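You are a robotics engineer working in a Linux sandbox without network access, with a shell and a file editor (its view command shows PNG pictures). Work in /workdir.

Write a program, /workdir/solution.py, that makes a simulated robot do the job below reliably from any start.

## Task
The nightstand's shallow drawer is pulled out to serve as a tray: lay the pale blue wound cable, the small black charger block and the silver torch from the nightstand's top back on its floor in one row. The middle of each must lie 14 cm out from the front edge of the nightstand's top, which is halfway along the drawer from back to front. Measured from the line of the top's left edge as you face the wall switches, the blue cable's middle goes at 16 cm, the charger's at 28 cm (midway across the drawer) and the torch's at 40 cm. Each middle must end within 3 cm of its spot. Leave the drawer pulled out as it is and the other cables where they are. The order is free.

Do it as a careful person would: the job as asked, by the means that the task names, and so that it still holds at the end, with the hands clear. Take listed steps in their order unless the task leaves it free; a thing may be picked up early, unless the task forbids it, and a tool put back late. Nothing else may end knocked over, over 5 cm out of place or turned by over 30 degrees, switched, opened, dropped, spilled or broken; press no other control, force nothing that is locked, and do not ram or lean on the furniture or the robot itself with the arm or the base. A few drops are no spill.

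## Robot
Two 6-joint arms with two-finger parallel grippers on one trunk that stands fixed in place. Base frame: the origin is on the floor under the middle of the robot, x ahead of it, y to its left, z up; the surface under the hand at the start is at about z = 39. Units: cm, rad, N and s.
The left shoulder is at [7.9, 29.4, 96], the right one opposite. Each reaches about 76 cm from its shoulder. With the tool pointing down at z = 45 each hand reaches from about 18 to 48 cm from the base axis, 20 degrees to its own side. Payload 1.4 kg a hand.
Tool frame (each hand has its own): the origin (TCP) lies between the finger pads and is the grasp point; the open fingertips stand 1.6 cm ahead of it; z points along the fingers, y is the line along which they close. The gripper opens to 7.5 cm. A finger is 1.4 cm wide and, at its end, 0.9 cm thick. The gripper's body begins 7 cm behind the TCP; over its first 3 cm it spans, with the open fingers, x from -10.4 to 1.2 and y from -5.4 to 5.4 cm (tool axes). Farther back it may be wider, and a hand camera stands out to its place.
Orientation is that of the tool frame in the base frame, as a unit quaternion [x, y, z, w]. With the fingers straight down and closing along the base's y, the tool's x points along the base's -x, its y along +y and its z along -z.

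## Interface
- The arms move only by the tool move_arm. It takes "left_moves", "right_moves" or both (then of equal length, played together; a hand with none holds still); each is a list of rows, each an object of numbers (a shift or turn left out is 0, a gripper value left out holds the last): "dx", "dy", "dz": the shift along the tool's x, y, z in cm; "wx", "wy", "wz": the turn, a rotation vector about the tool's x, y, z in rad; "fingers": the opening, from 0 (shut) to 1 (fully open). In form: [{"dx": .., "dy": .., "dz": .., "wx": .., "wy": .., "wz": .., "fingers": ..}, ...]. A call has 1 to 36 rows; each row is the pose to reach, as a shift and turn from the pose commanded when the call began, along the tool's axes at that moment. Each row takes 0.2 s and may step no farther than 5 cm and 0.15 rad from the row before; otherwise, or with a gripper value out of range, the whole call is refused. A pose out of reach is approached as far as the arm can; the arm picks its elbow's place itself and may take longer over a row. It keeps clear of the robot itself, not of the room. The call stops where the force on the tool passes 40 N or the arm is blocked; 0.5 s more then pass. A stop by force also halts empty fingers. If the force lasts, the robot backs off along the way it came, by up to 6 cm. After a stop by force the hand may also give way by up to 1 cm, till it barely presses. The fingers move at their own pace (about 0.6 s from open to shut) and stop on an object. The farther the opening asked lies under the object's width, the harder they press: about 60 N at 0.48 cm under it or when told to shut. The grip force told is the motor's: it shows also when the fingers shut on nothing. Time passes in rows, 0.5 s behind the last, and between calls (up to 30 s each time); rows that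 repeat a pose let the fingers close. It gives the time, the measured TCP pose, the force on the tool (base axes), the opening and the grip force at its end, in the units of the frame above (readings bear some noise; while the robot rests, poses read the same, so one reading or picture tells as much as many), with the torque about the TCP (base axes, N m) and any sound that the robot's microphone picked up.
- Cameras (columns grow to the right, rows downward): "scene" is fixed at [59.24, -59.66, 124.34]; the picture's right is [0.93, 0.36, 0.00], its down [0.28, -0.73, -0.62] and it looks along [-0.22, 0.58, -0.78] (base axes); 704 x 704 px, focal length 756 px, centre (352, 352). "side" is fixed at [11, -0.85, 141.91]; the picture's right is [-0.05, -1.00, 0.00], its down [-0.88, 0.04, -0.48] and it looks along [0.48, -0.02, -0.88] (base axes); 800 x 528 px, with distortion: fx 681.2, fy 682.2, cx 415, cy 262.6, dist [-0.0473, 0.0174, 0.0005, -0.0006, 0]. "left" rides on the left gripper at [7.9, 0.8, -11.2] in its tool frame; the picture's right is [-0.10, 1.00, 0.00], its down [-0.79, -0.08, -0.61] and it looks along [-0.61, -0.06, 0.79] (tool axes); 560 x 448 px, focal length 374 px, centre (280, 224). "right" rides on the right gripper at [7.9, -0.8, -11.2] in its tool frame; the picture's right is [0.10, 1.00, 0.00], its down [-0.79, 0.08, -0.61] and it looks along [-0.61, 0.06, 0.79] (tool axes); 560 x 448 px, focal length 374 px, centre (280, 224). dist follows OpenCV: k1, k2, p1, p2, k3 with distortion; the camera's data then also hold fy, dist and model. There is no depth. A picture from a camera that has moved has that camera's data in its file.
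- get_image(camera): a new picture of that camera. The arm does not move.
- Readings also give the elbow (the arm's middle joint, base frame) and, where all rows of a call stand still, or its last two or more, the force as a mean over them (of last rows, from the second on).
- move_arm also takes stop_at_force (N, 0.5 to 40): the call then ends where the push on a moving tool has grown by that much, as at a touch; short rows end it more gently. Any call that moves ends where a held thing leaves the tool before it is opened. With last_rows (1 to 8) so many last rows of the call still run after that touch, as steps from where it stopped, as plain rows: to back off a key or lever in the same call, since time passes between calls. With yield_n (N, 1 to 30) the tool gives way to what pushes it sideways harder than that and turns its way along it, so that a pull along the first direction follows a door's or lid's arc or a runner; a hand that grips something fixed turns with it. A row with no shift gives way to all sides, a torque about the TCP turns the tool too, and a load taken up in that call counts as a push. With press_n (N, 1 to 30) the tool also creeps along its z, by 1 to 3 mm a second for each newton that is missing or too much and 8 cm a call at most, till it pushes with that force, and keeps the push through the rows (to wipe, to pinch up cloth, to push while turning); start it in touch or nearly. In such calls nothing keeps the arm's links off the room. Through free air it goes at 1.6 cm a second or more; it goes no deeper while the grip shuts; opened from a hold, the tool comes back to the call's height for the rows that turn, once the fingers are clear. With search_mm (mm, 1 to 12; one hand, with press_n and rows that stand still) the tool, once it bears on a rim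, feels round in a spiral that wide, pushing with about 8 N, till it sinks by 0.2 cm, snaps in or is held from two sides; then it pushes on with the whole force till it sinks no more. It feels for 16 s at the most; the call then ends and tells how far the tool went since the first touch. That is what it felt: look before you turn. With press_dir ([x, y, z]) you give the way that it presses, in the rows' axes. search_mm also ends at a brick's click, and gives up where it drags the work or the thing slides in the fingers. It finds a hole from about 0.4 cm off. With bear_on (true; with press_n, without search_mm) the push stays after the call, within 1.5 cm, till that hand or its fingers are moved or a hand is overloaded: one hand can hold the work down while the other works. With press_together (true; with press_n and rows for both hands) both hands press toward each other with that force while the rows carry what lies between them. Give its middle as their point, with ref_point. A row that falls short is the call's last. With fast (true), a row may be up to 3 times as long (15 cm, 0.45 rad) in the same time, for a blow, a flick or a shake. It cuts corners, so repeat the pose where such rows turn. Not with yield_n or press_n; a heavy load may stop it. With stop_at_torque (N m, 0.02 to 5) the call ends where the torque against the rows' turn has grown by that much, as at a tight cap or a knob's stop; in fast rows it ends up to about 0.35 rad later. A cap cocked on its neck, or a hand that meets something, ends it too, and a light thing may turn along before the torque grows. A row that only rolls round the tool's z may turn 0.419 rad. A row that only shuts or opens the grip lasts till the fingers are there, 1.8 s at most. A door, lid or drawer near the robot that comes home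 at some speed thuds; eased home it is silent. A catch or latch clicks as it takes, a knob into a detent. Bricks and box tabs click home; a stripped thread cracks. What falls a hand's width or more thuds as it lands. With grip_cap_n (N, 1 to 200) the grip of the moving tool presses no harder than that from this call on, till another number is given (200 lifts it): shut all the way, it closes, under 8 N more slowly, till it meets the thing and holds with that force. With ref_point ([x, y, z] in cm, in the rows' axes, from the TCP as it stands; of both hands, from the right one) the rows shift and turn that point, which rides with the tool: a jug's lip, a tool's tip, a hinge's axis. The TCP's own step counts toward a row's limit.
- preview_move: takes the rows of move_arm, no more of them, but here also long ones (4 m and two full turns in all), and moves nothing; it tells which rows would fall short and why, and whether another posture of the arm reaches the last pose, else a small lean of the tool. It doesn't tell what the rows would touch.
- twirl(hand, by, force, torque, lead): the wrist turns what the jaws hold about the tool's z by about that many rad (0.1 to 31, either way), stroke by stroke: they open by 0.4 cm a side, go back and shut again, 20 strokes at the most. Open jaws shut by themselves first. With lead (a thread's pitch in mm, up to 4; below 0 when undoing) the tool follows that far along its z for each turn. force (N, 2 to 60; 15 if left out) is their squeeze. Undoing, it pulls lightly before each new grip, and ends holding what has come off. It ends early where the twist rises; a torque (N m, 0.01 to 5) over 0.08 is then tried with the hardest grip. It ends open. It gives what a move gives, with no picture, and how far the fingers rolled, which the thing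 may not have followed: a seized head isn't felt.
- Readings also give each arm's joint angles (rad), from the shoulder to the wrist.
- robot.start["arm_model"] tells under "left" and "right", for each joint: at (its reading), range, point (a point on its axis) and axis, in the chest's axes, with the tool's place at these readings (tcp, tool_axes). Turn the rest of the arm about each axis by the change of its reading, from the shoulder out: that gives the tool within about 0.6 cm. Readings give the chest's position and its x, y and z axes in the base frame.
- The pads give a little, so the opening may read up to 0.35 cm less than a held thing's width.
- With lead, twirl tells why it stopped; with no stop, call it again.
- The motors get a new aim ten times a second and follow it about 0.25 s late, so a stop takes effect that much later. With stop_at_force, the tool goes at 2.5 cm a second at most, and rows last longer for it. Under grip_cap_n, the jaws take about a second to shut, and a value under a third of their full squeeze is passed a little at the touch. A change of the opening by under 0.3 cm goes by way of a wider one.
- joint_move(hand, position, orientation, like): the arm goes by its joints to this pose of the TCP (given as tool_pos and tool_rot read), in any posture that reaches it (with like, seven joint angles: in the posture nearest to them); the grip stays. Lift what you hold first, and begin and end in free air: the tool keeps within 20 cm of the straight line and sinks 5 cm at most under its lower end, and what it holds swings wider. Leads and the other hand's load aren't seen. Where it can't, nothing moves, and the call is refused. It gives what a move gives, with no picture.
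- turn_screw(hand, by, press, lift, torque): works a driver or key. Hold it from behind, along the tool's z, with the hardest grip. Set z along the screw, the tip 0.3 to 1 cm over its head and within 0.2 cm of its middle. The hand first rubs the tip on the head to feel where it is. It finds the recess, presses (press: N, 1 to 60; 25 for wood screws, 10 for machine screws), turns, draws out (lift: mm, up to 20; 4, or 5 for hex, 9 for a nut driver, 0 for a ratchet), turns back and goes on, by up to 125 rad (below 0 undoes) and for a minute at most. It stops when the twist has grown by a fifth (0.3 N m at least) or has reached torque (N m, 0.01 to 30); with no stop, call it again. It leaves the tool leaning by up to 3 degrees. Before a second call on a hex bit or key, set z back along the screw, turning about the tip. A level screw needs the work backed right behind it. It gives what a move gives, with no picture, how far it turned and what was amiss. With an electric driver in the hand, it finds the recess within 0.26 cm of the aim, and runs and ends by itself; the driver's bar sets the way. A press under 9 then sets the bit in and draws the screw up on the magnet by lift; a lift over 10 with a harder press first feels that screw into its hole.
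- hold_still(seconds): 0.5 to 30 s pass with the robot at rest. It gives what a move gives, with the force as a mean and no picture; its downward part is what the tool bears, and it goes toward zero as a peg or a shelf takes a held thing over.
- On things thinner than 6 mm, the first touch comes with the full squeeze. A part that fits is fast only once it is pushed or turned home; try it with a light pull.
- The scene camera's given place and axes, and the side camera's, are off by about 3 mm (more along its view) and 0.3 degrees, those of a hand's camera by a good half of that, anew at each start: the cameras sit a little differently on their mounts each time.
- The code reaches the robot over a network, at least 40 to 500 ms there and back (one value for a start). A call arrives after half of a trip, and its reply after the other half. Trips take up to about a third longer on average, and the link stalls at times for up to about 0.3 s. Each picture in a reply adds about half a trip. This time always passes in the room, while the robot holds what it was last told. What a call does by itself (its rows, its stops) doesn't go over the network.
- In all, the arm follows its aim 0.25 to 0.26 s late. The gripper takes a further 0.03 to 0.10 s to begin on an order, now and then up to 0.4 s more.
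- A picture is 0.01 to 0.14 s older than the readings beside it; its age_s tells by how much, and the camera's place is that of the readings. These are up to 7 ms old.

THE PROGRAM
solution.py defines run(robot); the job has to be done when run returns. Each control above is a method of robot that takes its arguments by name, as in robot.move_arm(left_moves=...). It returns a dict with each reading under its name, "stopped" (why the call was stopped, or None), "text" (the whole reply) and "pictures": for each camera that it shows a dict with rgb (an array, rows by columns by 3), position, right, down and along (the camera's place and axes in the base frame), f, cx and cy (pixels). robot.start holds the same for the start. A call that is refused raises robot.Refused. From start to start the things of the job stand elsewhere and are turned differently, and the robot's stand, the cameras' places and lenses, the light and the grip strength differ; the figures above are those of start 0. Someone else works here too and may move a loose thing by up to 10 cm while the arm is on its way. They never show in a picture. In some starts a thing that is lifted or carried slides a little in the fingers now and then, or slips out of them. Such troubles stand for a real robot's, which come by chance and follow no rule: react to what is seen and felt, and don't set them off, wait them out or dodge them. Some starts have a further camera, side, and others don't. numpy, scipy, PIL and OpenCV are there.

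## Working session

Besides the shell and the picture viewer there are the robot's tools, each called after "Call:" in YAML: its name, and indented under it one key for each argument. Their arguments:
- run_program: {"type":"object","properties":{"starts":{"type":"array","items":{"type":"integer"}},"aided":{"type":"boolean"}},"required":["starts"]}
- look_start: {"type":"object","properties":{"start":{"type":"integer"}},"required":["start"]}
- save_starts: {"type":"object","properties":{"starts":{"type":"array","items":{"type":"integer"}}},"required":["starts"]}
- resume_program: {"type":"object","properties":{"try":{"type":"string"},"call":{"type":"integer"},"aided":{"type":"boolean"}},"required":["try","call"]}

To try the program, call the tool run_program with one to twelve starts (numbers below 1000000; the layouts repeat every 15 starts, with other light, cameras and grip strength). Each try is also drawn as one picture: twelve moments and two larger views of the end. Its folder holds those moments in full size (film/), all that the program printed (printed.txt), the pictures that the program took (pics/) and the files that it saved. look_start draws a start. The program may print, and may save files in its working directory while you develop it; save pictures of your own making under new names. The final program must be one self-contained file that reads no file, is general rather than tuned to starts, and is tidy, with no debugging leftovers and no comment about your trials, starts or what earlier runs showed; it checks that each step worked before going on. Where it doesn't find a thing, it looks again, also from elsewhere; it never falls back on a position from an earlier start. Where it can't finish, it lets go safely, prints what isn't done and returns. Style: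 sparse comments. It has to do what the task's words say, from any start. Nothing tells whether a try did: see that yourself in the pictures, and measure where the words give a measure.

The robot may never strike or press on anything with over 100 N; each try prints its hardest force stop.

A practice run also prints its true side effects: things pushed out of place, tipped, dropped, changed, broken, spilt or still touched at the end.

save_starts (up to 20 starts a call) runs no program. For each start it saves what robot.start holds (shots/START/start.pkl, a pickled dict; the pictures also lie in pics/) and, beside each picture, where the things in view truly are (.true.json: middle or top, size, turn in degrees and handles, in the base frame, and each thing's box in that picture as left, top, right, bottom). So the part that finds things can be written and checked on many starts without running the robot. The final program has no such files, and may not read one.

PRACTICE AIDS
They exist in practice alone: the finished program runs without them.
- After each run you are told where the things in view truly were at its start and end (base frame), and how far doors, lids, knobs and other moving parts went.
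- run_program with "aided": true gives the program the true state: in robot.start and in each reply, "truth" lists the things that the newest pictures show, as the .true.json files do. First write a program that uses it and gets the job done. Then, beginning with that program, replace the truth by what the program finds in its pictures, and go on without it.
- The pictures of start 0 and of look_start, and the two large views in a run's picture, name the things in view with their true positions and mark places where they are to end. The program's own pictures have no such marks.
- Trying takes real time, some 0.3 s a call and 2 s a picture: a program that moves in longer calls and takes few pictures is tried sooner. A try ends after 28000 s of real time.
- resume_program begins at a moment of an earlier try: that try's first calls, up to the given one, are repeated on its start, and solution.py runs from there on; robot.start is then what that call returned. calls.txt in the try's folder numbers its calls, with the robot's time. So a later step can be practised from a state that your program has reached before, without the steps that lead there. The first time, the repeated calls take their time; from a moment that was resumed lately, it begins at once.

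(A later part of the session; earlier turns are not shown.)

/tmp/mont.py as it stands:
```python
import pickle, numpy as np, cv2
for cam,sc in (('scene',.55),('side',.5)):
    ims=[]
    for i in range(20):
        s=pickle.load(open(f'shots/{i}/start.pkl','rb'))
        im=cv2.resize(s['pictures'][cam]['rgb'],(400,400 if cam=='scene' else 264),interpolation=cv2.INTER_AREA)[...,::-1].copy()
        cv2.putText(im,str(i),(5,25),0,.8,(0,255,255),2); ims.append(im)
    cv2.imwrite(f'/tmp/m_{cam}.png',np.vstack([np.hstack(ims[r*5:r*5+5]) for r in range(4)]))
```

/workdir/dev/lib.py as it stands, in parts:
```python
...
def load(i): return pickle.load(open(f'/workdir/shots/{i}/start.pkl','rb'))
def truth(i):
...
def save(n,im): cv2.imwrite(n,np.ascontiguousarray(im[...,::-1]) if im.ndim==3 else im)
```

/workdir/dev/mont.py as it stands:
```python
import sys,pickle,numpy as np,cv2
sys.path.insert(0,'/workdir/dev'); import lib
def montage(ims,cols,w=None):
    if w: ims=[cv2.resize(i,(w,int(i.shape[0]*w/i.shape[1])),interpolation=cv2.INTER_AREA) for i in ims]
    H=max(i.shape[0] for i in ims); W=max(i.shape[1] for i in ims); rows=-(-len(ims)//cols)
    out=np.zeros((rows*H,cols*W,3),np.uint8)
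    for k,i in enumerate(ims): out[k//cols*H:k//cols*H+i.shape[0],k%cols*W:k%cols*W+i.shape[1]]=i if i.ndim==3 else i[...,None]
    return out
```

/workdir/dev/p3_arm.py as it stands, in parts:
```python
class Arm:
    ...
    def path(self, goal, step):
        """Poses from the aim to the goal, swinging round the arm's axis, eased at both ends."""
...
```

Call:
run_program:
  starts: [1001,1004,1005,1006,1008,1010,1012,1013,1015,1017,1018,731004]
  aided: true

```text
start 1001: the program ran to its end; ended at 27 s after 20 calls; force stops 0; side effects: none; picture: runs/007_start1001/film.png
truly, at the start (base frame, cm): charger middle [51.7, 2.0, 53.1], turned -90.0 degrees; nightstand drawer top [33.0, -4.9, 39.0], turned -90.0 degrees; torch middle [61.7, -29.4, 54.2], turned 0.0 degrees; wound cable middle [53.2, 10.8, 52.9], turned -121.0 degrees; wound cable middle [55.4, -12.1, 53.4], turned -139.0 degrees; small plug middle [56.8, -4.6, 52.3], turned 123.0 degrees; wide plug middle [68.3, -18.2, 52.4], turned -171.0 degrees; wound cable middle [41.8, -22.9, 40.1], turned -90.0 degrees; nightstand drawer middle [35.0, -4.9, 41.9], slid to 30.0 (shut 0.0, open 30.0); telephone line middle [61.9, -52.9, 54.4]; handset middle [31.4, -62.7, 60.6], turned -90.0 degrees; charging cable middle [75.0, -2.0, 52.3]
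truly, at the end (base frame, cm): charger middle [51.7, 2.0, 53.1], turned -90.0 degrees; nightstand drawer top [33.0, -4.9, 39.0], turned -90.0 degrees; torch middle [61.7, -29.4, 54.2], turned 0.0 degrees; wound cable middle [53.2, 10.8, 52.9], turned -121.0 degrees; handset middle [31.4, -62.7, 60.6], turned -90.0 degrees; star key middle [27.3, -68.4, 58.5], slid to -0.0 (shut 0.0, open 0.2); seven key middle [29.7, -68.4, 58.5], slid to -0.0 (shut 0.0, open 0.2); zero key middle [27.3, -70.6, 58.5], slid to -0.0 (shut 0.0, open 0.2); four key middle [32.1, -68.4, 58.5], slid to -0.0 (shut 0.0, open 0.2); eight key middle [29.7, -70.6, 58.5], slid to -0.0 (shut 0.0, open 0.2); hash key middle [27.3, -72.8, 58.5], slid to -0.0 (shut 0.0, open 0.2); telephone middle [31.5, -67.5, 57.1], turned -90.0 degrees; five key middle [32.1, -70.6, 58.5], slid to -0.0 (shut 0.0, open 0.2); one key middle [34.5, -68.4, 58.5], slid to -0.0 (shut 0.0, open 0.2); nine key middle [29.7, -72.8, 58.5], slid to -0.0 (shut 0.0, open 0.2); two key middle [34.5, -70.6, 58.5], slid to -0.0 (shut 0.0, open 0.2)
truly, parts that move: nightstand drawer slides from 0 (shut) to 300 (open) mm: 300 at the start, 300 to 300 on the way, 300 at the end; star key slides from 0 (shut) to 2 (open) mm: -0 at the start, -0 to -0 on the way, -0 at the end; seven key slides from 0 (shut) to 2 (open) mm: -0 at the start, -0 to -0 on the way, -0 at the end; zero key slides from 0 (shut) to 2 (open) mm: -0 at the start, -0 to -0 on the way, -0 at the end; four key slides from 0 (shut) to 2 (open) mm: -0 at the start, -0 to -0 on the way, -0 at the end; eight key slides from 0 (shut) to 2 (open) mm: -0 at the start, -0 to -0 on the way, -0 at the end; hash key slides from 0 (shut) to 2 (open) mm: -0 at the start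, -0 to -0 on the way, -0 at the end; five key slides from 0 (shut) to 2 (open) mm: -0 at the start, -0 to -0 on the way, -0 at the end

start 1004: the program ran to its end; ended at 30 s after 20 calls; force stops 0; side effects: none; picture: runs/007_start1004/film.png
truly, at the start (base frame, cm): charger middle [61.7, 7.0, 53.1], turned -90.0 degrees; nightstand drawer top [43.0, 0.1, 39.0], turned -90.0 degrees; torch middle [67.7, -22.6, 54.2], turned 0.0 degrees; wound cable middle [60.5, 15.8, 52.9], turned -83.0 degrees; wound cable middle [65.4, -7.1, 53.4], turned -139.0 degrees; wound cable middle [51.8, -17.9, 40.1], turned -90.0 degrees; small plug middle [66.8, 0.4, 52.3], turned 123.0 degrees; handset middle [41.4, -57.7, 60.6], turned -90.0 degrees; nightstand drawer middle [45.0, 0.1, 41.9], slid to 30.0 (shut 0.0, open 30.0); wide plug middle [78.3, -13.2, 52.4], turned -171.0 degrees; telephone line middle [71.9, -47.9, 54.4]
truly, at the end (base frame, cm): charger middle [61.7, 7.0, 53.1], turned -90.0 degrees; nightstand drawer top [43.0, 0.1, 39.0], turned -90.0 degrees; torch middle [67.7, -22.6, 54.2], turned 0.0 degrees; wound cable middle [60.5, 15.8, 52.9], turned -83.0 degrees; handset cord middle [17.2, -63.3, 55.9]; star key middle [37.3, -63.4, 58.5], slid to -0.0 (shut 0.0, open 0.2); zero key middle [37.3, -65.6, 58.5], slid to -0.0 (shut 0.0, open 0.2); handset middle [41.4, -57.7, 60.6], turned -90.0 degrees; hash key middle [37.3, -67.8, 58.5], slid to -0.0 (shut 0.0, open 0.2); seven key middle [39.7, -63.4, 58.5], slid to -0.0 (shut 0.0, open 0.2); eight key middle [39.7, -65.6, 58.5], slid to -0.0 (shut 0.0, open 0.2); nine key middle [39.7, -67.8, 58.5], slid to -0.0 (shut 0.0, open 0.2); four key middle [42.1,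 -63.4, 58.5], slid to -0.0 (shut 0.0, open 0.2); five key middle [42.1, -65.6, 58.5], slid to -0.0 (shut 0.0, open 0.2); telephone middle [41.5, -62.5, 57.1], turned -90.0 degrees; six key middle [42.1, -67.8, 58.5], slid to -0.0 (shut 0.0, open 0.2)
truly, parts that move: nightstand drawer slides from 0 (shut) to 300 (open) mm: 300 at the start, 300 to 300 on the way, 300 at the end; star key slides from 0 (shut) to 2 (open) mm: -0 at the start, -0 to -0 on the way, -0 at the end; seven key slides from 0 (shut) to 2 (open) mm: -0 at the start, -0 to -0 on the way, -0 at the end; four key slides from 0 (shut) to 2 (open) mm: -0 at the start, -0 to -0 on the way, -0 at the end; one key slides from 0 (shut) to 2 (open) mm: -0 at the start, -0 to -0 on the way, -0 at the end; zero key slides from 0 (shut) to 2 (open) mm: -0 at the start, -0 to -0 on the way, -0 at the end; eight key slides from 0 (shut) to 2 (open) mm: -0 at the start, -0 to -0 on the way, -0 at the end; five key slides from 0 (shut) to 2 (open) mm: -0 at the start, -0 to -0 on the way, -0 at the end

start 1005: the program ran to its end; ended at 34 s after 20 calls; force stops 0; side effects: none; picture: runs/007_start1005/film.png
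truly, at the start (base frame, cm): charger middle [51.7, 2.0, 53.1], turned -90.0 degrees; nightstand drawer top [33.0, -4.9, 39.0], turned -90.0 degrees; torch middle [64.0, -24.7, 54.2], turned 0.0 degrees; wound cable middle [53.5, 9.7, 52.9], turned -86.0 degrees; wound cable middle [55.4, -12.1, 53.4], turned -139.0 degrees; wound cable middle [41.8, -22.9, 40.1], turned -90.0 degrees; nightstand drawer middle [35.0, -4.9, 41.9], slid to 30.0 (shut 0.0, open 30.0); small plug middle [56.8, -4.6, 52.3], turned 123.0 degrees; wide plug middle [68.3, -18.2, 52.4], turned -171.0 degrees; handset middle [31.4, -62.7, 60.6], turned -90.0 degrees
truly, at the end (base frame, cm): charger middle [51.7, 2.0, 53.1], turned -90.0 degrees; nightstand drawer top [33.0, -4.9, 39.0], turned -90.0 degrees; torch middle [64.0, -24.7, 54.2], turned 0.0 degrees; wound cable middle [53.5, 9.7, 52.9], turned -86.0 degrees; handset middle [31.4, -62.7, 60.6], turned -90.0 degrees; star key middle [27.3, -68.4, 58.5], slid to -0.0 (shut 0.0, open 0.2); seven key middle [29.7, -68.4, 58.5], slid to -0.0 (shut 0.0, open 0.2); zero key middle [27.3, -70.6, 58.5], slid to -0.0 (shut 0.0, open 0.2); eight key middle [29.7, -70.6, 58.5], slid to -0.0 (shut 0.0, open 0.2); four key middle [32.1, -68.4, 58.5], slid to -0.0 (shut 0.0, open 0.2); hash key middle [27.3, -72.8, 58.5], slid to -0.0 (shut 0.0, open 0.2); nine key middle [29.7, -72.8, 58.5], slid to -0.0 (shut 0.0, open 0.2); five key middle [32.1, -70.6, 58.5], slid to -0.0 (shut 0.0, open 0.2); telephone middle [31.5, -67.5, 57.1], turned -90.0 degrees; one key middle [34.5, -68.4, 58.5], slid to -0.0 (shut 0.0, open 0.2); six key middle [32.1, -72.8, 58.5], slid to -0.0 (shut 0.0, open 0.2)
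truly, parts that move: nightstand drawer slides from 0 (shut) to 300 (open) mm: 300 at the start, 300 to 300 on the way, 300 at the end; star key slides from 0 (shut) to 2 (open) mm: -0 at the start, -0 to -0 on the way, -0 at the end; seven key slides from 0 (shut) to 2 (open) mm: -0 at the start, -0 to -0 on the way, -0 at the end; zero key slides from 0 (shut) to 2 (open) mm: -0 at the start, -0 to -0 on the way, -0 at the end; eight key slides from 0 (shut) to 2 (open) mm: -0 at the start, -0 to -0 on the way, -0 at the end; four key slides from 0 (shut) to 2 (open) mm: -0 at the start, -0 to -0 on the way, -0 at the end; hash key slides from 0 (shut) to 2 (open) mm: -0 at the start, -0 to -0 on the way, -0 at the end; five key slides from 0 (shut) to 2 (open) mm: -0 at the start, -0 to -0 on the way, -0 at the end

start 1006: the program ran to its end; ended at 26 s after 20 calls; force stops 0; side effects: none; picture: runs/007_start1006/film.png
truly, at the start (base frame, cm): charger middle [51.7, 7.0, 53.1], turned -90.0 degrees; nightstand drawer top [33.0, 0.0, 39.0], turned -90.0 degrees; torch middle [63.4, -23.1, 54.2], turned 0.0 degrees; wound cable middle [50.1, 16.4, 52.9], turned 13.0 degrees; wound cable middle [55.4, -7.1, 53.4], turned -139.0 degrees; small plug middle [56.8, 0.4, 52.3], turned 123.0 degrees; nightstand drawer middle [35.0, 0.0, 41.9], slid to 30.0 (shut 0.0, open 30.0); wound cable middle [41.8, -17.9, 40.1], turned -90.0 degrees; wide plug middle [68.3, -13.2, 52.4], turned -171.0 degrees
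truly, at the end (base frame, cm): charger middle [51.7, 7.0, 53.1], turned -90.0 degrees; nightstand drawer top [33.0, 0.0, 39.0], turned -90.0 degrees; torch middle [63.4, -23.1, 54.2], turned 0.0 degrees; wound cable middle [50.1, 16.4, 52.9], turned 13.0 degrees; handset middle [31.4, -57.7, 60.6], turned -90.0 degrees; star key middle [27.3, -63.4, 58.5], slid to -0.0 (shut 0.0, open 0.2); zero key middle [27.3, -65.6, 58.5], slid to -0.0 (shut 0.0, open 0.2); seven key middle [29.7, -63.4, 58.5], slid to -0.0 (shut 0.0, open 0.2); hash key middle [27.3, -67.8, 58.5], slid to -0.0 (shut 0.0, open 0.2); eight key middle [29.7, -65.6, 58.5], slid to -0.0 (shut 0.0, open 0.2); nine key middle [29.7, -67.8, 58.5], slid to -0.0 (shut 0.0, open 0.2); four key middle [32.1, -63.4, 58.5], slid to -0.0 (shut 0.0, open 0.2); five key middle [32.1, -65.6, 58.5], slid to -0.0 (shut 0.0, open 0.2); six key middle [32.1, -67.8, 58.5], slid to -0.0 (shut 0.0, open 0.2); one key middle [34.5, -63.4, 58.5], slid to -0.0 (shut 0.0, open 0.2); telephone middle [31.5, -62.5, 57.1], turned -90.0 degrees
truly, parts that move: nightstand drawer slides from 0 (shut) to 300 (open) mm: 300 at the start, 300 to 300 on the way, 300 at the end; one key slides from 0 (shut) to 2 (open) mm: -0 at the start, -0 to -0 on the way, -0 at the end; four key slides from 0 (shut) to 2 (open) mm: -0 at the start, -0 to -0 on the way, -0 at the end; seven key slides from 0 (shut) to 2 (open) mm: -0 at the start, -0 to -0 on the way, -0 at the end; star key slides from 0 (shut) to 2 (open) mm: -0 at the start, -0 to -0 on the way, -0 at the end; two key slides from 0 (shut) to 2 (open) mm: -0 at the start, -0 to -0 on the way, -0 at the end; five key slides from 0 (shut) to 2 (open) mm: -0 at the start,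 -0 to -0 on the way, -0 at the end; eight key slides from 0 (shut) to 2 (open) mm: -0 at the start, -0 to -0 on the way, -0 at the end

start 1008: the program ran to its end; ended at 26 s after 20 calls; force stops 0; side effects: none; picture: runs/007_start1008/film.png
truly, at the start (base frame, cm): charger middle [51.7, 7.0, 53.1], turned -90.0 degrees; nightstand drawer top [33.0, 0.0, 39.0], turned -90.0 degrees; torch middle [69.7, -25.2, 54.2], turned 0.0 degrees; wound cable middle [50.9, 16.3, 52.9], turned 28.0 degrees; wound cable middle [55.4, -7.1, 53.4], turned -139.0 degrees; small plug middle [56.8, 0.4, 52.3], turned 123.0 degrees; wide plug middle [68.3, -13.2, 52.4], turned -171.0 degrees; wound cable middle [41.8, -17.9, 40.1], turned -90.0 degrees; telephone line middle [61.9, -47.9, 54.4]; nightstand drawer middle [35.0, 0.0, 41.9], slid to 30.0 (shut 0.0, open 30.0); handset middle [31.4, -57.7, 60.6], turned -90.0 degrees; nightstand drawer ring middle [15.8, 0.0, 43.5], turned to 0.0 degrees (shut 0.0, open 100.0)
truly, at the end (base frame, cm): charger middle [51.7, 7.0, 53.1], turned -90.0 degrees; nightstand drawer top [33.0, 0.0, 39.0], turned -90.0 degrees; torch middle [69.7, -25.2, 54.2], turned 0.0 degrees; wound cable middle [50.9, 16.3, 52.9], turned 28.0 degrees; handset middle [31.4, -57.7, 60.6], turned -90.0 degrees; star key middle [27.3, -63.4, 58.5], slid to -0.0 (shut 0.0, open 0.2); zero key middle [27.3, -65.6, 58.5], slid to -0.0 (shut 0.0, open 0.2); seven key middle [29.7, -63.4, 58.5], slid to -0.0 (shut 0.0, open 0.2); hash key middle [27.3, -67.8, 58.5], slid to -0.0 (shut 0.0, open 0.2); eight key middle [29.7, -65.6, 58.5], slid to -0.0 (shut 0.0, open 0.2); four key middle [32.1, -63.4, 58.5], slid to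 -0.0 (shut 0.0, open 0.2); nine key middle [29.7, -67.8, 58.5], slid to -0.0 (shut 0.0, open 0.2); five key middle [32.1, -65.6, 58.5], slid to -0.0 (shut 0.0, open 0.2); six key middle [32.1, -67.8, 58.5], slid to -0.0 (shut 0.0, open 0.2); one key middle [34.5, -63.4, 58.5], slid to -0.0 (shut 0.0, open 0.2); telephone middle [31.5, -62.5, 57.1], turned -90.0 degrees
truly, parts that move: nightstand drawer slides from 0 (shut) to 300 (open) mm: 300 at the start, 300 to 300 on the way, 300 at the end; nightstand drawer ring turns from 0 (shut) to 100 (open) degrees: 0 at the start, 0 to 0 on the way, 0 at the end; one key slides from 0 (shut) to 2 (open) mm: -0 at the start, -0 to -0 on the way, -0 at the end; four key slides from 0 (shut) to 2 (open) mm: -0 at the start, -0 to -0 on the way, -0 at the end; seven key slides from 0 (shut) to 2 (open) mm: -0 at the start, -0 to -0 on the way, -0 at the end; star key slides from 0 (shut) to 2 (open) mm: -0 at the start, -0 to -0 on the way, -0 at the end; two key slides from 0 (shut) to 2 (open) mm: -0 at the start, -0 to -0 on the way, -0 at the end; five key slides from 0 (shut) to 2 (open) mm: -0 at the start, -0 to -0 on the way, -0 at the end

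start 1010: the program ran to its end; ended at 29 s after 20 calls; force stops 0; side effects: none; picture: runs/007_start1010/film.png
truly, at the start (base frame, cm): charger middle [51.7, 12.0, 53.1], turned -90.0 degrees; nightstand drawer top [33.0, 5.1, 39.0], turned -90.0 degrees; torch middle [65.4, -19.4, 54.2], turned 0.0 degrees; wound cable middle [53.7, 20.6, 52.9], turned -78.0 degrees; wound cable middle [55.4, -2.1, 53.4], turned -139.0 degrees; small plug middle [56.8, 5.4, 52.3], turned 123.0 degrees; wound cable middle [41.8, -12.9, 40.1], turned -90.0 degrees; wide plug middle [68.3, -8.2, 52.4], turned -171.0 degrees; nightstand drawer middle [35.0, 5.1, 41.9], slid to 30.0 (shut 0.0, open 30.0)
truly, at the end (base frame, cm): charger middle [51.7, 12.0, 53.1], turned -90.0 degrees; nightstand drawer top [33.0, 5.1, 39.0], turned -90.0 degrees; torch middle [65.4, -19.4, 54.2], turned 0.0 degrees; wound cable middle [53.7, 20.6, 52.9], turned -78.0 degrees; zero key middle [27.3, -60.6, 58.5], slid to -0.0 (shut 0.0, open 0.2); star key middle [27.3, -58.4, 58.5], slid to -0.0 (shut 0.0, open 0.2); hash key middle [27.3, -62.8, 58.5], slid to -0.0 (shut 0.0, open 0.2); eight key middle [29.7, -60.6, 58.5], slid to -0.0 (shut 0.0, open 0.2); seven key middle [29.7, -58.4, 58.5], slid to -0.0 (shut 0.0, open 0.2); handset middle [31.4, -52.7, 60.6], turned -90.0 degrees; nine key middle [29.7, -62.8, 58.5], slid to -0.0 (shut 0.0, open 0.2); five key middle [32.1, -60.6, 58.5], slid to -0.0 (shut 0.0, open 0.2); four key middle [32.1, -58.4, 58.5], slid to -0.0 (shut 0.0, open 0.2); six key middle [32.1, -62.8, 58.5], slid to -0.0 (shut 0.0, open 0.2); two key middle [34.5, -60.6, 58.5], slid to -0.0 (shut 0.0, open 0.2); one key middle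 [34.5, -58.4, 58.5], slid to -0.0 (shut 0.0, open 0.2)
truly, parts that move: nightstand drawer slides from 0 (shut) to 300 (open) mm: 300 at the start, 300 to 300 on the way, 300 at the end; three key slides from 0 (shut) to 2 (open) mm: -0 at the start, -0 to -0 on the way, -0 at the end; six key slides from 0 (shut) to 2 (open) mm: -0 at the start, -0 to -0 on the way, -0 at the end; hash key slides from 0 (shut) to 2 (open) mm: -0 at the start, -0 to -0 on the way, -0 at the end; nine key slides from 0 (shut) to 2 (open) mm: -0 at the start, -0 to -0 on the way, -0 at the end; zero key slides from 0 (shut) to 2 (open) mm: -0 at the start, -0 to -0 on the way, -0 at the end; star key slides from 0 (shut) to 2 (open) mm: -0 at the start, -0 to -0 on the way, -0 at the end; eight key slides from 0 (shut) to 2 (open) mm: -0 at the start, -0 to -0 on the way, -0 at the end

start 1012: the program ran to its end; ended at 30 s after 20 calls; force stops 0; side effects: none; picture: runs/007_start1012/film.png
truly, at the start (base frame, cm): charger middle [56.7, 7.0, 53.1], turned -90.0 degrees; nightstand drawer top [38.0, 0.0, 39.0], turned -90.0 degrees; torch middle [66.8, -22.0, 54.2], turned 0.0 degrees; wound cable middle [58.0, 15.1, 52.9], turned 128.0 degrees; nightstand drawer middle [40.0, 0.0, 41.9], slid to 30.0 (shut 0.0, open 30.0); small plug middle [61.8, 0.3, 52.3], turned 123.0 degrees; wound cable middle [60.4, -7.1, 53.4], turned -139.0 degrees; nightstand drawer ring middle [20.8, 0.0, 43.5], turned to 0.0 degrees (shut 0.0, open 100.0); wide plug middle [73.3, -13.2, 52.4], turned -171.0 degrees; wound cable middle [46.8, -17.9, 40.1], turned -90.0 degrees; handset middle [36.4, -57.7, 60.6], turned -90.0 degrees
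truly, at the end (base frame, cm): charger middle [56.7, 7.0, 53.1], turned -90.0 degrees; nightstand drawer top [38.0, 0.0, 39.0], turned -90.0 degrees; torch middle [66.8, -22.0, 54.2], turned 0.0 degrees; wound cable middle [58.0, 15.1, 52.9], turned 128.0 degrees; star key middle [32.3, -63.4, 58.5], slid to -0.0 (shut 0.0, open 0.2); handset middle [36.4, -57.7, 60.6], turned -90.0 degrees; zero key middle [32.3, -65.6, 58.5], slid to -0.0 (shut 0.0, open 0.2); handset cord middle [12.2, -63.3, 55.9]; hash key middle [32.3, -67.8, 58.5], slid to -0.0 (shut 0.0, open 0.2); seven key middle [34.7, -63.4, 58.5], slid to -0.0 (shut 0.0, open 0.2); eight key middle [34.7, -65.6, 58.5], slid to -0.0 (shut 0.0, open 0.2); nine key middle [34.7, -67.8, 58.5], slid to -0.0 (shut 0.0, open 0.2); four key middle [37.1, -63.4, 58.5], slid to -0.0 (shut 0.0, open 0.2); five key middle [37.1, -65.6, 58.5], slid to -0.0 (shut 0.0, open 0.2); six key middle [37.1, -67.8, 58.5], slid to -0.0 (shut 0.0, open 0.2); telephone middle [36.5, -62.5, 57.1], turned -90.0 degrees
truly, parts that move: nightstand drawer slides from 0 (shut) to 300 (open) mm: 300 at the start, 300 to 300 on the way, 300 at the end; nightstand drawer ring turns from 0 (shut) to 100 (open) degrees: 0 at the start, 0 to 0 on the way, 0 at the end; four key slides from 0 (shut) to 2 (open) mm: -0 at the start, -0 to -0 on the way, -0 at the end; one key slides from 0 (shut) to 2 (open) mm: -0 at the start, -0 to -0 on the way, -0 at the end; seven key slides from 0 (shut) to 2 (open) mm: -0 at the start, -0 to -0 on the way, -0 at the end; star key slides from 0 (shut) to 2 (open) mm: -0 at the start, -0 to -0 on the way, -0 at the end; five key slides from 0 (shut) to 2 (open) mm: -0 at the start, -0 to -0 on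 the way, -0 at the end; two key slides from 0 (shut) to 2 (open) mm: -0 at the start, -0 to -0 on the way, -0 at the end

start 1013: the program ran to its end; ended at 29 s after 20 calls; force stops 0; side effects: none; picture: runs/007_start1013/film.png
truly, at the start (base frame, cm): charger middle [51.7, 12.0, 53.1], turned -90.0 degrees; nightstand drawer top [33.0, 5.1, 39.0], turned -90.0 degrees; torch middle [64.1, -16.0, 54.2], turned 0.0 degrees; wound cable middle [53.4, 22.2, 52.9], turned 125.0 degrees; wound cable middle [55.4, -2.1, 53.4], turned -139.0 degrees; small plug middle [56.8, 5.4, 52.3], turned 123.0 degrees; nightstand drawer middle [35.0, 5.1, 41.9], slid to 30.0 (shut 0.0, open 30.0); wide plug middle [68.3, -8.2, 52.4], turned -171.0 degrees; wound cable middle [41.8, -12.9, 40.1], turned -90.0 degrees
truly, at the end (base frame, cm): charger middle [51.7, 12.0, 53.1], turned -90.0 degrees; nightstand drawer top [33.0, 5.1, 39.0], turned -90.0 degrees; torch middle [64.1, -16.0, 54.2], turned 0.0 degrees; wound cable middle [53.4, 22.2, 52.9], turned 125.0 degrees; star key middle [27.3, -58.4, 58.5], slid to -0.0 (shut 0.0, open 0.2); zero key middle [27.3, -60.6, 58.5], slid to -0.0 (shut 0.0, open 0.2); hash key middle [27.3, -62.8, 58.5], slid to -0.0 (shut 0.0, open 0.2); handset middle [31.4, -52.7, 60.6], turned -90.0 degrees; seven key middle [29.7, -58.4, 58.5], slid to -0.0 (shut 0.0, open 0.2); eight key middle [29.7, -60.6, 58.5], slid to -0.0 (shut 0.0, open 0.2); nine key middle [29.7, -62.8, 58.5], slid to -0.0 (shut 0.0, open 0.2); four key middle [32.1, -58.4, 58.5], slid to -0.0 (shut 0.0, open 0.2); five key middle [32.1, -60.6, 58.5], slid to -0.0 (shut 0.0, open 0.2); six key middle [32.1, -62.8, 58.5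], slid to -0.0 (shut 0.0, open 0.2); one key middle [34.5, -58.4, 58.5], slid to -0.0 (shut 0.0, open 0.2); two key middle [34.5, -60.6, 58.5], slid to -0.0 (shut 0.0, open 0.2)
truly, parts that move: nightstand drawer slides from 0 (shut) to 300 (open) mm: 300 at the start, 300 to 300 on the way, 300 at the end; one key slides from 0 (shut) to 2 (open) mm: -0 at the start, -0 to -0 on the way, -0 at the end; four key slides from 0 (shut) to 2 (open) mm: -0 at the start, -0 to -0 on the way, -0 at the end; seven key slides from 0 (shut) to 2 (open) mm: -0 at the start, -0 to -0 on the way, -0 at the end; star key slides from 0 (shut) to 2 (open) mm: -0 at the start, -0 to -0 on the way, -0 at the end; two key slides from 0 (shut) to 2 (open) mm: -0 at the start, -0 to -0 on the way, -0 at the end; five key slides from 0 (shut) to 2 (open) mm: -0 at the start, -0 to -0 on the way, -0 at the end; eight key slides from 0 (shut) to 2 (open) mm: -0 at the start, -0 to -0 on the way, -0 at the end

start 1015: the program ran to its end; ended at 24 s after 20 calls; force stops 0; side effects: none; picture: runs/007_start1015/film.png
truly, at the start (base frame, cm): charger middle [56.7, 7.0, 53.1], turned -90.0 degrees; nightstand drawer top [38.0, 0.0, 39.0], turned -90.0 degrees; torch middle [69.7, -26.1, 54.2], turned 0.0 degrees; wound cable middle [57.4, 19.6, 52.9], turned -10.0 degrees; wound cable middle [60.4, -7.1, 53.4], turned -139.0 degrees; wound cable middle [46.8, -17.9, 40.1], turned -90.0 degrees; small plug middle [61.8, 0.3, 52.3], turned 123.0 degrees; wide plug middle [73.3, -13.2, 52.4], turned -171.0 degrees; nightstand drawer middle [40.0, 0.0, 41.9], slid to 30.0 (shut 0.0, open 30.0); handset middle [36.4, -57.7, 60.6], turned -90.0 degrees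; telephone line middle [66.9, -47.9, 54.4]
truly, at the end (base frame, cm): charger middle [56.7, 7.0, 53.1], turned -90.0 degrees; nightstand drawer top [38.0, 0.0, 39.0], turned -90.0 degrees; torch middle [69.7, -26.1, 54.2], turned 0.0 degrees; wound cable middle [57.4, 19.6, 52.9], turned -10.0 degrees; star key middle [32.3, -63.4, 58.5], slid to -0.0 (shut 0.0, open 0.2); handset middle [36.4, -57.7, 60.6], turned -90.0 degrees; zero key middle [32.3, -65.6, 58.5], slid to -0.0 (shut 0.0, open 0.2); hash key middle [32.3, -67.8, 58.5], slid to -0.0 (shut 0.0, open 0.2); seven key middle [34.7, -63.4, 58.5], slid to -0.0 (shut 0.0, open 0.2); handset cord middle [12.2, -63.3, 55.9]; eight key middle [34.7, -65.6, 58.5], slid to -0.0 (shut 0.0, open 0.2); nine key middle [34.7, -67.8, 58.5], slid to -0.0 (shut 0.0, open 0.2); four key middle [37.1, -63.4, 58.5], slid to -0.0 (shut 0.0, open 0.2); five key middle [37.1, -65.6, 58.5], slid to -0.0 (shut 0.0, open 0.2); six key middle [37.1, -67.8, 58.5], slid to -0.0 (shut 0.0, open 0.2); telephone middle [36.5, -62.5, 57.1], turned -90.0 degrees
truly, parts that move: nightstand drawer slides from 0 (shut) to 300 (open) mm: 300 at the start, 300 to 300 on the way, 300 at the end; four key slides from 0 (shut) to 2 (open) mm: -0 at the start, -0 to -0 on the way, -0 at the end; one key slides from 0 (shut) to 2 (open) mm: -0 at the start, -0 to -0 on the way, -0 at the end; seven key slides from 0 (shut) to 2 (open) mm: -0 at the start, -0 to -0 on the way, -0 at the end; star key slides from 0 (shut) to 2 (open) mm: -0 at the start, -0 to -0 on the way, -0 at the end; five key slides from 0 (shut) to 2 (open) mm: -0 at the start, -0 to -0 on the way, -0 at the end; two key slides from 0 (shut) to 2 (open) mm: -0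 at the start, -0 to -0 on the way, -0 at the end; eight key slides from 0 (shut) to 2 (open) mm: -0 at the start, -0 to -0 on the way, -0 at the end

start 1017: the program ran to its end; ended at 32 s after 20 calls; force stops 0; side effects: none; picture: runs/007_start1017/film.png
truly, at the start (base frame, cm): charger middle [56.7, 12.0, 53.1], turned -90.0 degrees; nightstand drawer top [38.0, 5.0, 39.0], turned -90.0 degrees; torch middle [67.6, -17.1, 54.2], turned 0.0 degrees; wound cable middle [58.6, 22.3, 52.9], turned 85.0 degrees; wound cable middle [60.4, -2.1, 53.4], turned -139.0 degrees; small plug middle [61.8, 5.3, 52.3], turned 123.0 degrees; wound cable middle [46.8, -12.9, 40.1], turned -90.0 degrees; nightstand drawer middle [40.0, 5.0, 41.9], slid to 30.0 (shut 0.0, open 30.0); nightstand drawer ring middle [20.8, 5.0, 43.5], turned to 0.0 degrees (shut 0.0, open 100.0); wide plug middle [73.3, -8.2, 52.4], turned -171.0 degrees
truly, at the end (base frame, cm): charger middle [56.7, 12.0, 53.1], turned -90.0 degrees; nightstand drawer top [38.0, 5.0, 39.0], turned -90.0 degrees; torch middle [67.6, -17.1, 54.2], turned 0.0 degrees; wound cable middle [58.6, 22.3, 52.9], turned 85.0 degrees; zero key middle [32.3, -60.6, 58.5], slid to -0.0 (shut 0.0, open 0.2); star key middle [32.3, -58.4, 58.5], slid to -0.0 (shut 0.0, open 0.2); handset cord middle [12.2, -58.3, 55.9]; hash key middle [32.3, -62.8, 58.5], slid to -0.0 (shut 0.0, open 0.2); eight key middle [34.7, -60.6, 58.5], slid to -0.0 (shut 0.0, open 0.2); seven key middle [34.7, -58.4, 58.5], slid to -0.0 (shut 0.0, open 0.2); nine key middle [34.7, -62.8, 58.5], slid to -0.0 (shut 0.0, open 0.2); handset middle [36.4, -52.7, 60.6], turned -90.0 degrees; five key middle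 [37.1, -60.6, 58.5], slid to -0.0 (shut 0.0, open 0.2); four key middle [37.1, -58.4, 58.5], slid to -0.0 (shut 0.0, open 0.2); six key middle [37.1, -62.8, 58.5], slid to -0.0 (shut 0.0, open 0.2); telephone middle [36.5, -57.5, 57.1], turned -90.0 degrees
truly, parts that move: nightstand drawer slides from 0 (shut) to 300 (open) mm: 300 at the start, 300 to 300 on the way, 300 at the end; nightstand drawer ring turns from 0 (shut) to 100 (open) degrees: 0 at the start, 0 to 0 on the way, 0 at the end; four key slides from 0 (shut) to 2 (open) mm: -0 at the start, -0 to -0 on the way, -0 at the end; one key slides from 0 (shut) to 2 (open) mm: -0 at the start, -0 to -0 on the way, -0 at the end; seven key slides from 0 (shut) to 2 (open) mm: -0 at the start, -0 to -0 on the way, -0 at the end; star key slides from 0 (shut) to 2 (open) mm: -0 at the start, -0 to -0 on the way, -0 at the end; five key slides from 0 (shut) to 2 (open) mm: -0 at the start, -0 to -0 on the way, -0 at the end; two key slides from 0 (shut) to 2 (open) mm: -0 at the start, -0 to -0 on the way, -0 at the end

start 1018: the program ran to its end; ended at 31 s after 20 calls; force stops 0; side effects: none; picture: runs/007_start1018/film.png
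truly, at the start (base frame, cm): charger middle [56.7, 2.0, 53.1], turned -90.0 degrees; nightstand drawer top [38.0, -5.0, 39.0], turned -90.0 degrees; torch middle [69.0, -25.8, 54.2], turned 0.0 degrees; wound cable middle [55.1, 14.6, 52.9], turned -180.0 degrees; wound cable middle [60.4, -12.1, 53.4], turned -139.0 degrees; small plug middle [61.8, -4.7, 52.3], turned 123.0 degrees; nightstand drawer middle [40.0, -5.0, 41.9], slid to 30.0 (shut 0.0, open 30.0); wound cable middle [46.8, -22.9, 40.1], turned -90.0 degrees; wide plug middle [73.3, -18.2, 52.4], turned -171.0 degrees
truly, at the end (base frame, cm): charger middle [56.7, 2.0, 53.1], turned -90.0 degrees; nightstand drawer top [38.0, -5.0, 39.0], turned -90.0 degrees; torch middle [69.0, -25.8, 54.2], turned 0.0 degrees; wound cable middle [55.1, 14.6, 52.9], turned -180.0 degrees; handset middle [36.4, -62.7, 60.6], turned -90.0 degrees; star key middle [32.3, -68.4, 58.5], slid to -0.0 (shut 0.0, open 0.2); zero key middle [32.3, -70.6, 58.5], slid to -0.0 (shut 0.0, open 0.2); handset cord middle [12.2, -68.3, 55.9]; seven key middle [34.7, -68.4, 58.5], slid to -0.0 (shut 0.0, open 0.2); hash key middle [32.3, -72.8, 58.5], slid to -0.0 (shut 0.0, open 0.2); eight key middle [34.7, -70.6, 58.5], slid to -0.0 (shut 0.0, open 0.2); four key middle [37.1, -68.4, 58.5], slid to -0.0 (shut 0.0, open 0.2); nine key middle [34.7, -72.8, 58.5], slid to -0.0 (shut 0.0, open 0.2); five key middle [37.1, -70.6, 58.5], slid to -0.0 (shut 0.0, open 0.2); telephone middle [36.5, -67.5, 57.1], turned -90.0 degrees; one key middle [39.5, -68.4, 58.5], slid to -0.0 (shut 0.0, open 0.2)
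truly, parts that move: nightstand drawer slides from 0 (shut) to 300 (open) mm: 300 at the start, 300 to 300 on the way, 300 at the end; star key slides from 0 (shut) to 2 (open) mm: -0 at the start, -0 to -0 on the way, -0 at the end; zero key slides from 0 (shut) to 2 (open) mm: -0 at the start, -0 to -0 on the way, -0 at the end; seven key slides from 0 (shut) to 2 (open) mm: -0 at the start, -0 to -0 on the way, -0 at the end; hash key slides from 0 (shut) to 2 (open) mm: -0 at the start, -0 to -0 on the way, -0 at the end; eight key slides from 0 (shut) to 2 (open) mm: -0 at the start, -0 to -0 on the way, -0 at the end; four key slides from 0 (shut) to 2 (open) mm: -0 at the start, -0 to -0 on the way, -0 at the end; nine key slides from 0 (shut) to 2 (open) mm: -0 at the start, -0 to -0 on the way, -0 at the end

start 731004: the program ran to its end; ended at 33 s after 20 calls; force stops 0; side effects: none; picture: runs/007_start731004/film.png
truly, at the start (base frame, cm): charger middle [56.7, 12.0, 53.1], turned -90.0 degrees; nightstand drawer top [38.0, 5.0, 39.0], turned -90.0 degrees; torch middle [62.3, -11.5, 54.2], turned 0.0 degrees; wound cable middle [58.7, 20.9, 52.9], turned 130.0 degrees; wound cable middle [60.4, -2.1, 53.4], turned -139.0 degrees; small plug middle [61.8, 5.3, 52.3], turned 123.0 degrees; wound cable middle [46.8, -12.9, 40.1], turned -90.0 degrees; nightstand drawer middle [40.0, 5.0, 41.9], slid to 30.0 (shut 0.0, open 30.0); wide plug middle [73.3, -8.2, 52.4], turned -171.0 degrees
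truly, at the end (base frame, cm): charger middle [56.7, 12.0, 53.1], turned -90.0 degrees; nightstand drawer top [38.0, 5.0, 39.0], turned -90.0 degrees; torch middle [62.3, -11.5, 54.2], turned 0.0 degrees; wound cable middle [58.7, 20.9, 52.9], turned 130.0 degrees; zero key middle [32.3, -60.6, 58.5], slid to -0.0 (shut 0.0, open 0.2); star key middle [32.3, -58.4, 58.5], slid to -0.0 (shut 0.0, open 0.2); hash key middle [32.3, -62.8, 58.5], slid to -0.0 (shut 0.0, open 0.2); handset cord middle [12.2, -58.3, 55.9]; eight key middle [34.7, -60.6, 58.5], slid to -0.0 (shut 0.0, open 0.2); seven key middle [34.7, -58.4, 58.5], slid to -0.0 (shut 0.0, open 0.2); nine key middle [34.7, -62.8, 58.5], slid to -0.0 (shut 0.0, open 0.2); handset middle [36.4, -52.7, 60.6], turned -90.0 degrees; five key middle [37.1, -60.6, 58.5], slid to -0.0 (shut 0.0, open 0.2); four key middle [37.1, -58.4, 58.5], slid to -0.0 (shut 0.0, open 0.2); six key middle [37.1, -62.8, 58.5], slid to -0.0 (shut 0.0, open 0.2); telephone middle [36.5, -57.5, 57.1], turned -90.0 degrees
truly, parts that move: nightstand drawer slides from 0 (shut) to 300 (open) mm: 300 at the start, 300 to 300 on the way, 300 at the end; four key slides from 0 (shut) to 2 (open) mm: -0 at the start, -0 to -0 on the way, -0 at the end; one key slides from 0 (shut) to 2 (open) mm: -0 at the start, -0 to -0 on the way, -0 at the end; seven key slides from 0 (shut) to 2 (open) mm: -0 at the start, -0 to -0 on the way, -0 at the end; star key slides from 0 (shut) to 2 (open) mm: -0 at the start, -0 to -0 on the way, -0 at the end; five key slides from 0 (shut) to 2 (open) mm: -0 at the start, -0 to -0 on the way, -0 at the end; two key slides from 0 (shut) to 2 (open) mm: -0 at the start, -0 to -0 on the way, -0 at the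 end; eight key slides from 0 (shut) to 2 (open) mm: -0 at the start, -0 to -0 on the way, -0 at the end
```

```bash
cd /workdir; cat > dev/data.py <<'E'
import sys,glob,os,pickle,numpy as np,cv2
sys.path.insert(0,'/workdir/dev'); import lib
from mont import montage
np.set_printoptions(precision=2,suppress=True,linewidth=200)
def named(T):
    T=dict(T)
    if 'blue' in T: T['cable']=T.pop('blue')
    return T
def parked():
    for d in sorted(glob.glob('/workdir/runs/007_*')):
        s=int(d.split('start')[1]); yield s,pickle.load(open(d+'/log.pkl','rb')),named(lib.truth(s))
def starts():
    for s in sorted(map(int,os.listdir('/workdir/shots'))): yield s,lib.load(s),named(lib.truth(s))
E
python -c "
import sys; sys.path.insert(0,'dev')
from data import *
ims=[]
for s,L,T in list(parked())[:6]:
    ims+=[cv2.resize(e['pic']['rgb'],(int(300*e['pic']['rgb'].shape[1]/e['pic']['rgb'].shape[0]),300),interpolation=cv2.INTER_AREA)[:,:375] for e in L]
lib.save('/tmp/a.png',montage(ims,6))
"
```

```text
(no output)
```

View /tmp/a.png

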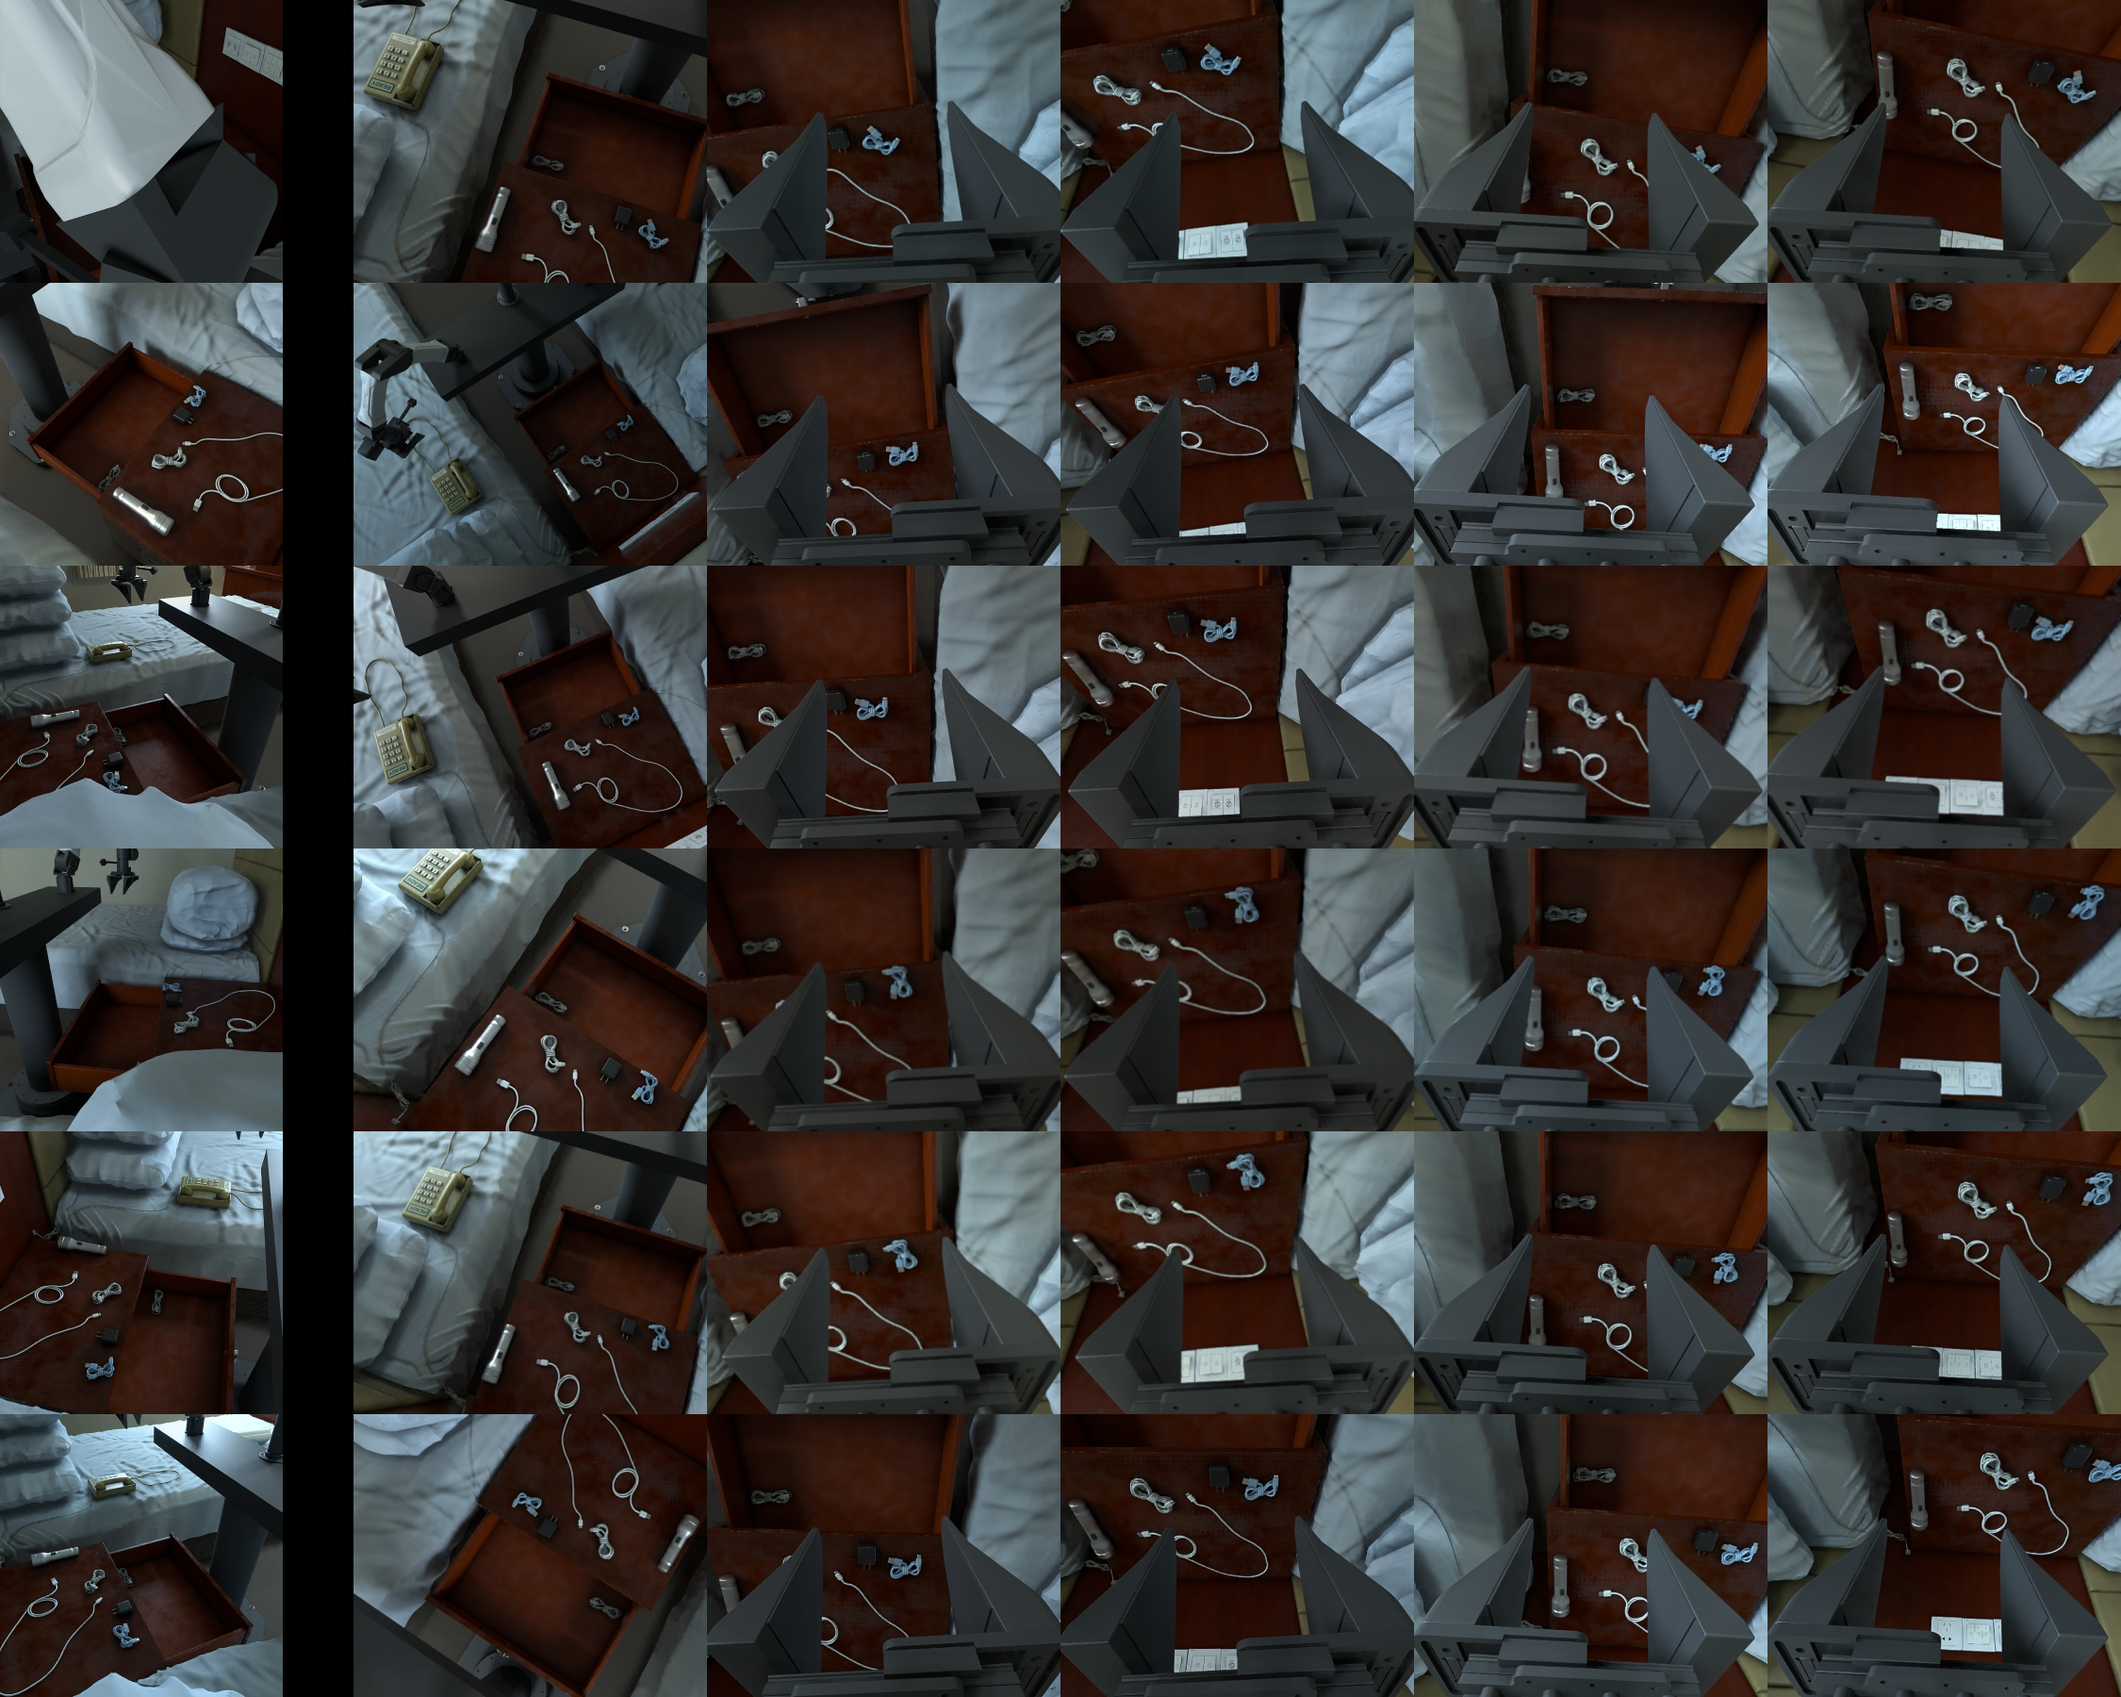

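```bash
cd /workdir; cat > dev/col.py <<'E'
from data import *
ims=[]
def feats(rgb):
    f=cv2.GaussianBlur(rgb.astype(np.float32),(0,0),0.8)
    l=np.log(f+6)
    return l[...,0]-l[...,1], l[...,2]-l[...,1], l[...,1]
P={s:L for s,L,T in parked()}
pics=[P[1005][0],P[1010][0],P[1013][0],P[1015][0],P[1006][0],P[1004][1],P[1001][4],P[1005][5]]
pics=[e['pic'] for e in pics]
L=pickle.load(open('/workdir/runs/004_start6/log.pkl','rb')); H=[e for e in L if e['tag']=='hover']
pics+=[H[4]['pic'],H[0]['pic']]
for p in pics:
    red,blue,lum=feats(p['rgb'])
    a=cv2.applyColorMap(np.clip((red+0.4)/1.4*255,0,255).astype(np.uint8),cv2.COLORMAP_TURBO)[...,::-1]
    ims+=[cv2.resize(x,(480,400),interpolation=cv2.INTER_AREA) for x in (lib.gam(p['rgb'],.7),a)]
lib.save('/tmp/a.png',montage(ims,4))
print(lib.load(0)['arm_model']['left'])
E
cd dev; python col.py
```

```text
{'at': [0.31015, 0.78714, 0.0, 1.49906, 0.84875, 1.57743, 0.30945], 'range': [[-2.58309, 3.01942], [-1.53589, 2.05949], [0.0, 0.0], [0.03491, 3.05433], [-1.53589, 1.53589], [0.03491, 3.10669], [-2.05949, 2.05949]], 'point': [[6.0, 30.0, -4.09], [7.9, 29.39, 0.0], [7.9, 29.39, 0.0], [25.71, 23.68, 18.64], [47.07, 16.83, 7.09], [50.88, 15.62, -0.28], [47.14, 16.84, -3.84]], 'axis': [[0.0, 0.0, -1.0], [0.3052, 0.9523, 0.0], [0.0, 0.0, 0.0], [0.3052, 0.9523, 0.0], [0.3052, 0.9523, 0.0], [0.9523, -0.3052, 0.0065], [-0.0082, -0.0043, 1.0]], 'slides': [False, False, False, False, False, False, False], 'tcp': [42.85, 16.9, -16.97], 'tool_axes': [[-1.0, 0.0008, -0.0082], [0.0008, 1.0, 0.0044], [0.0082, 0.0043, -1.0]]}
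```

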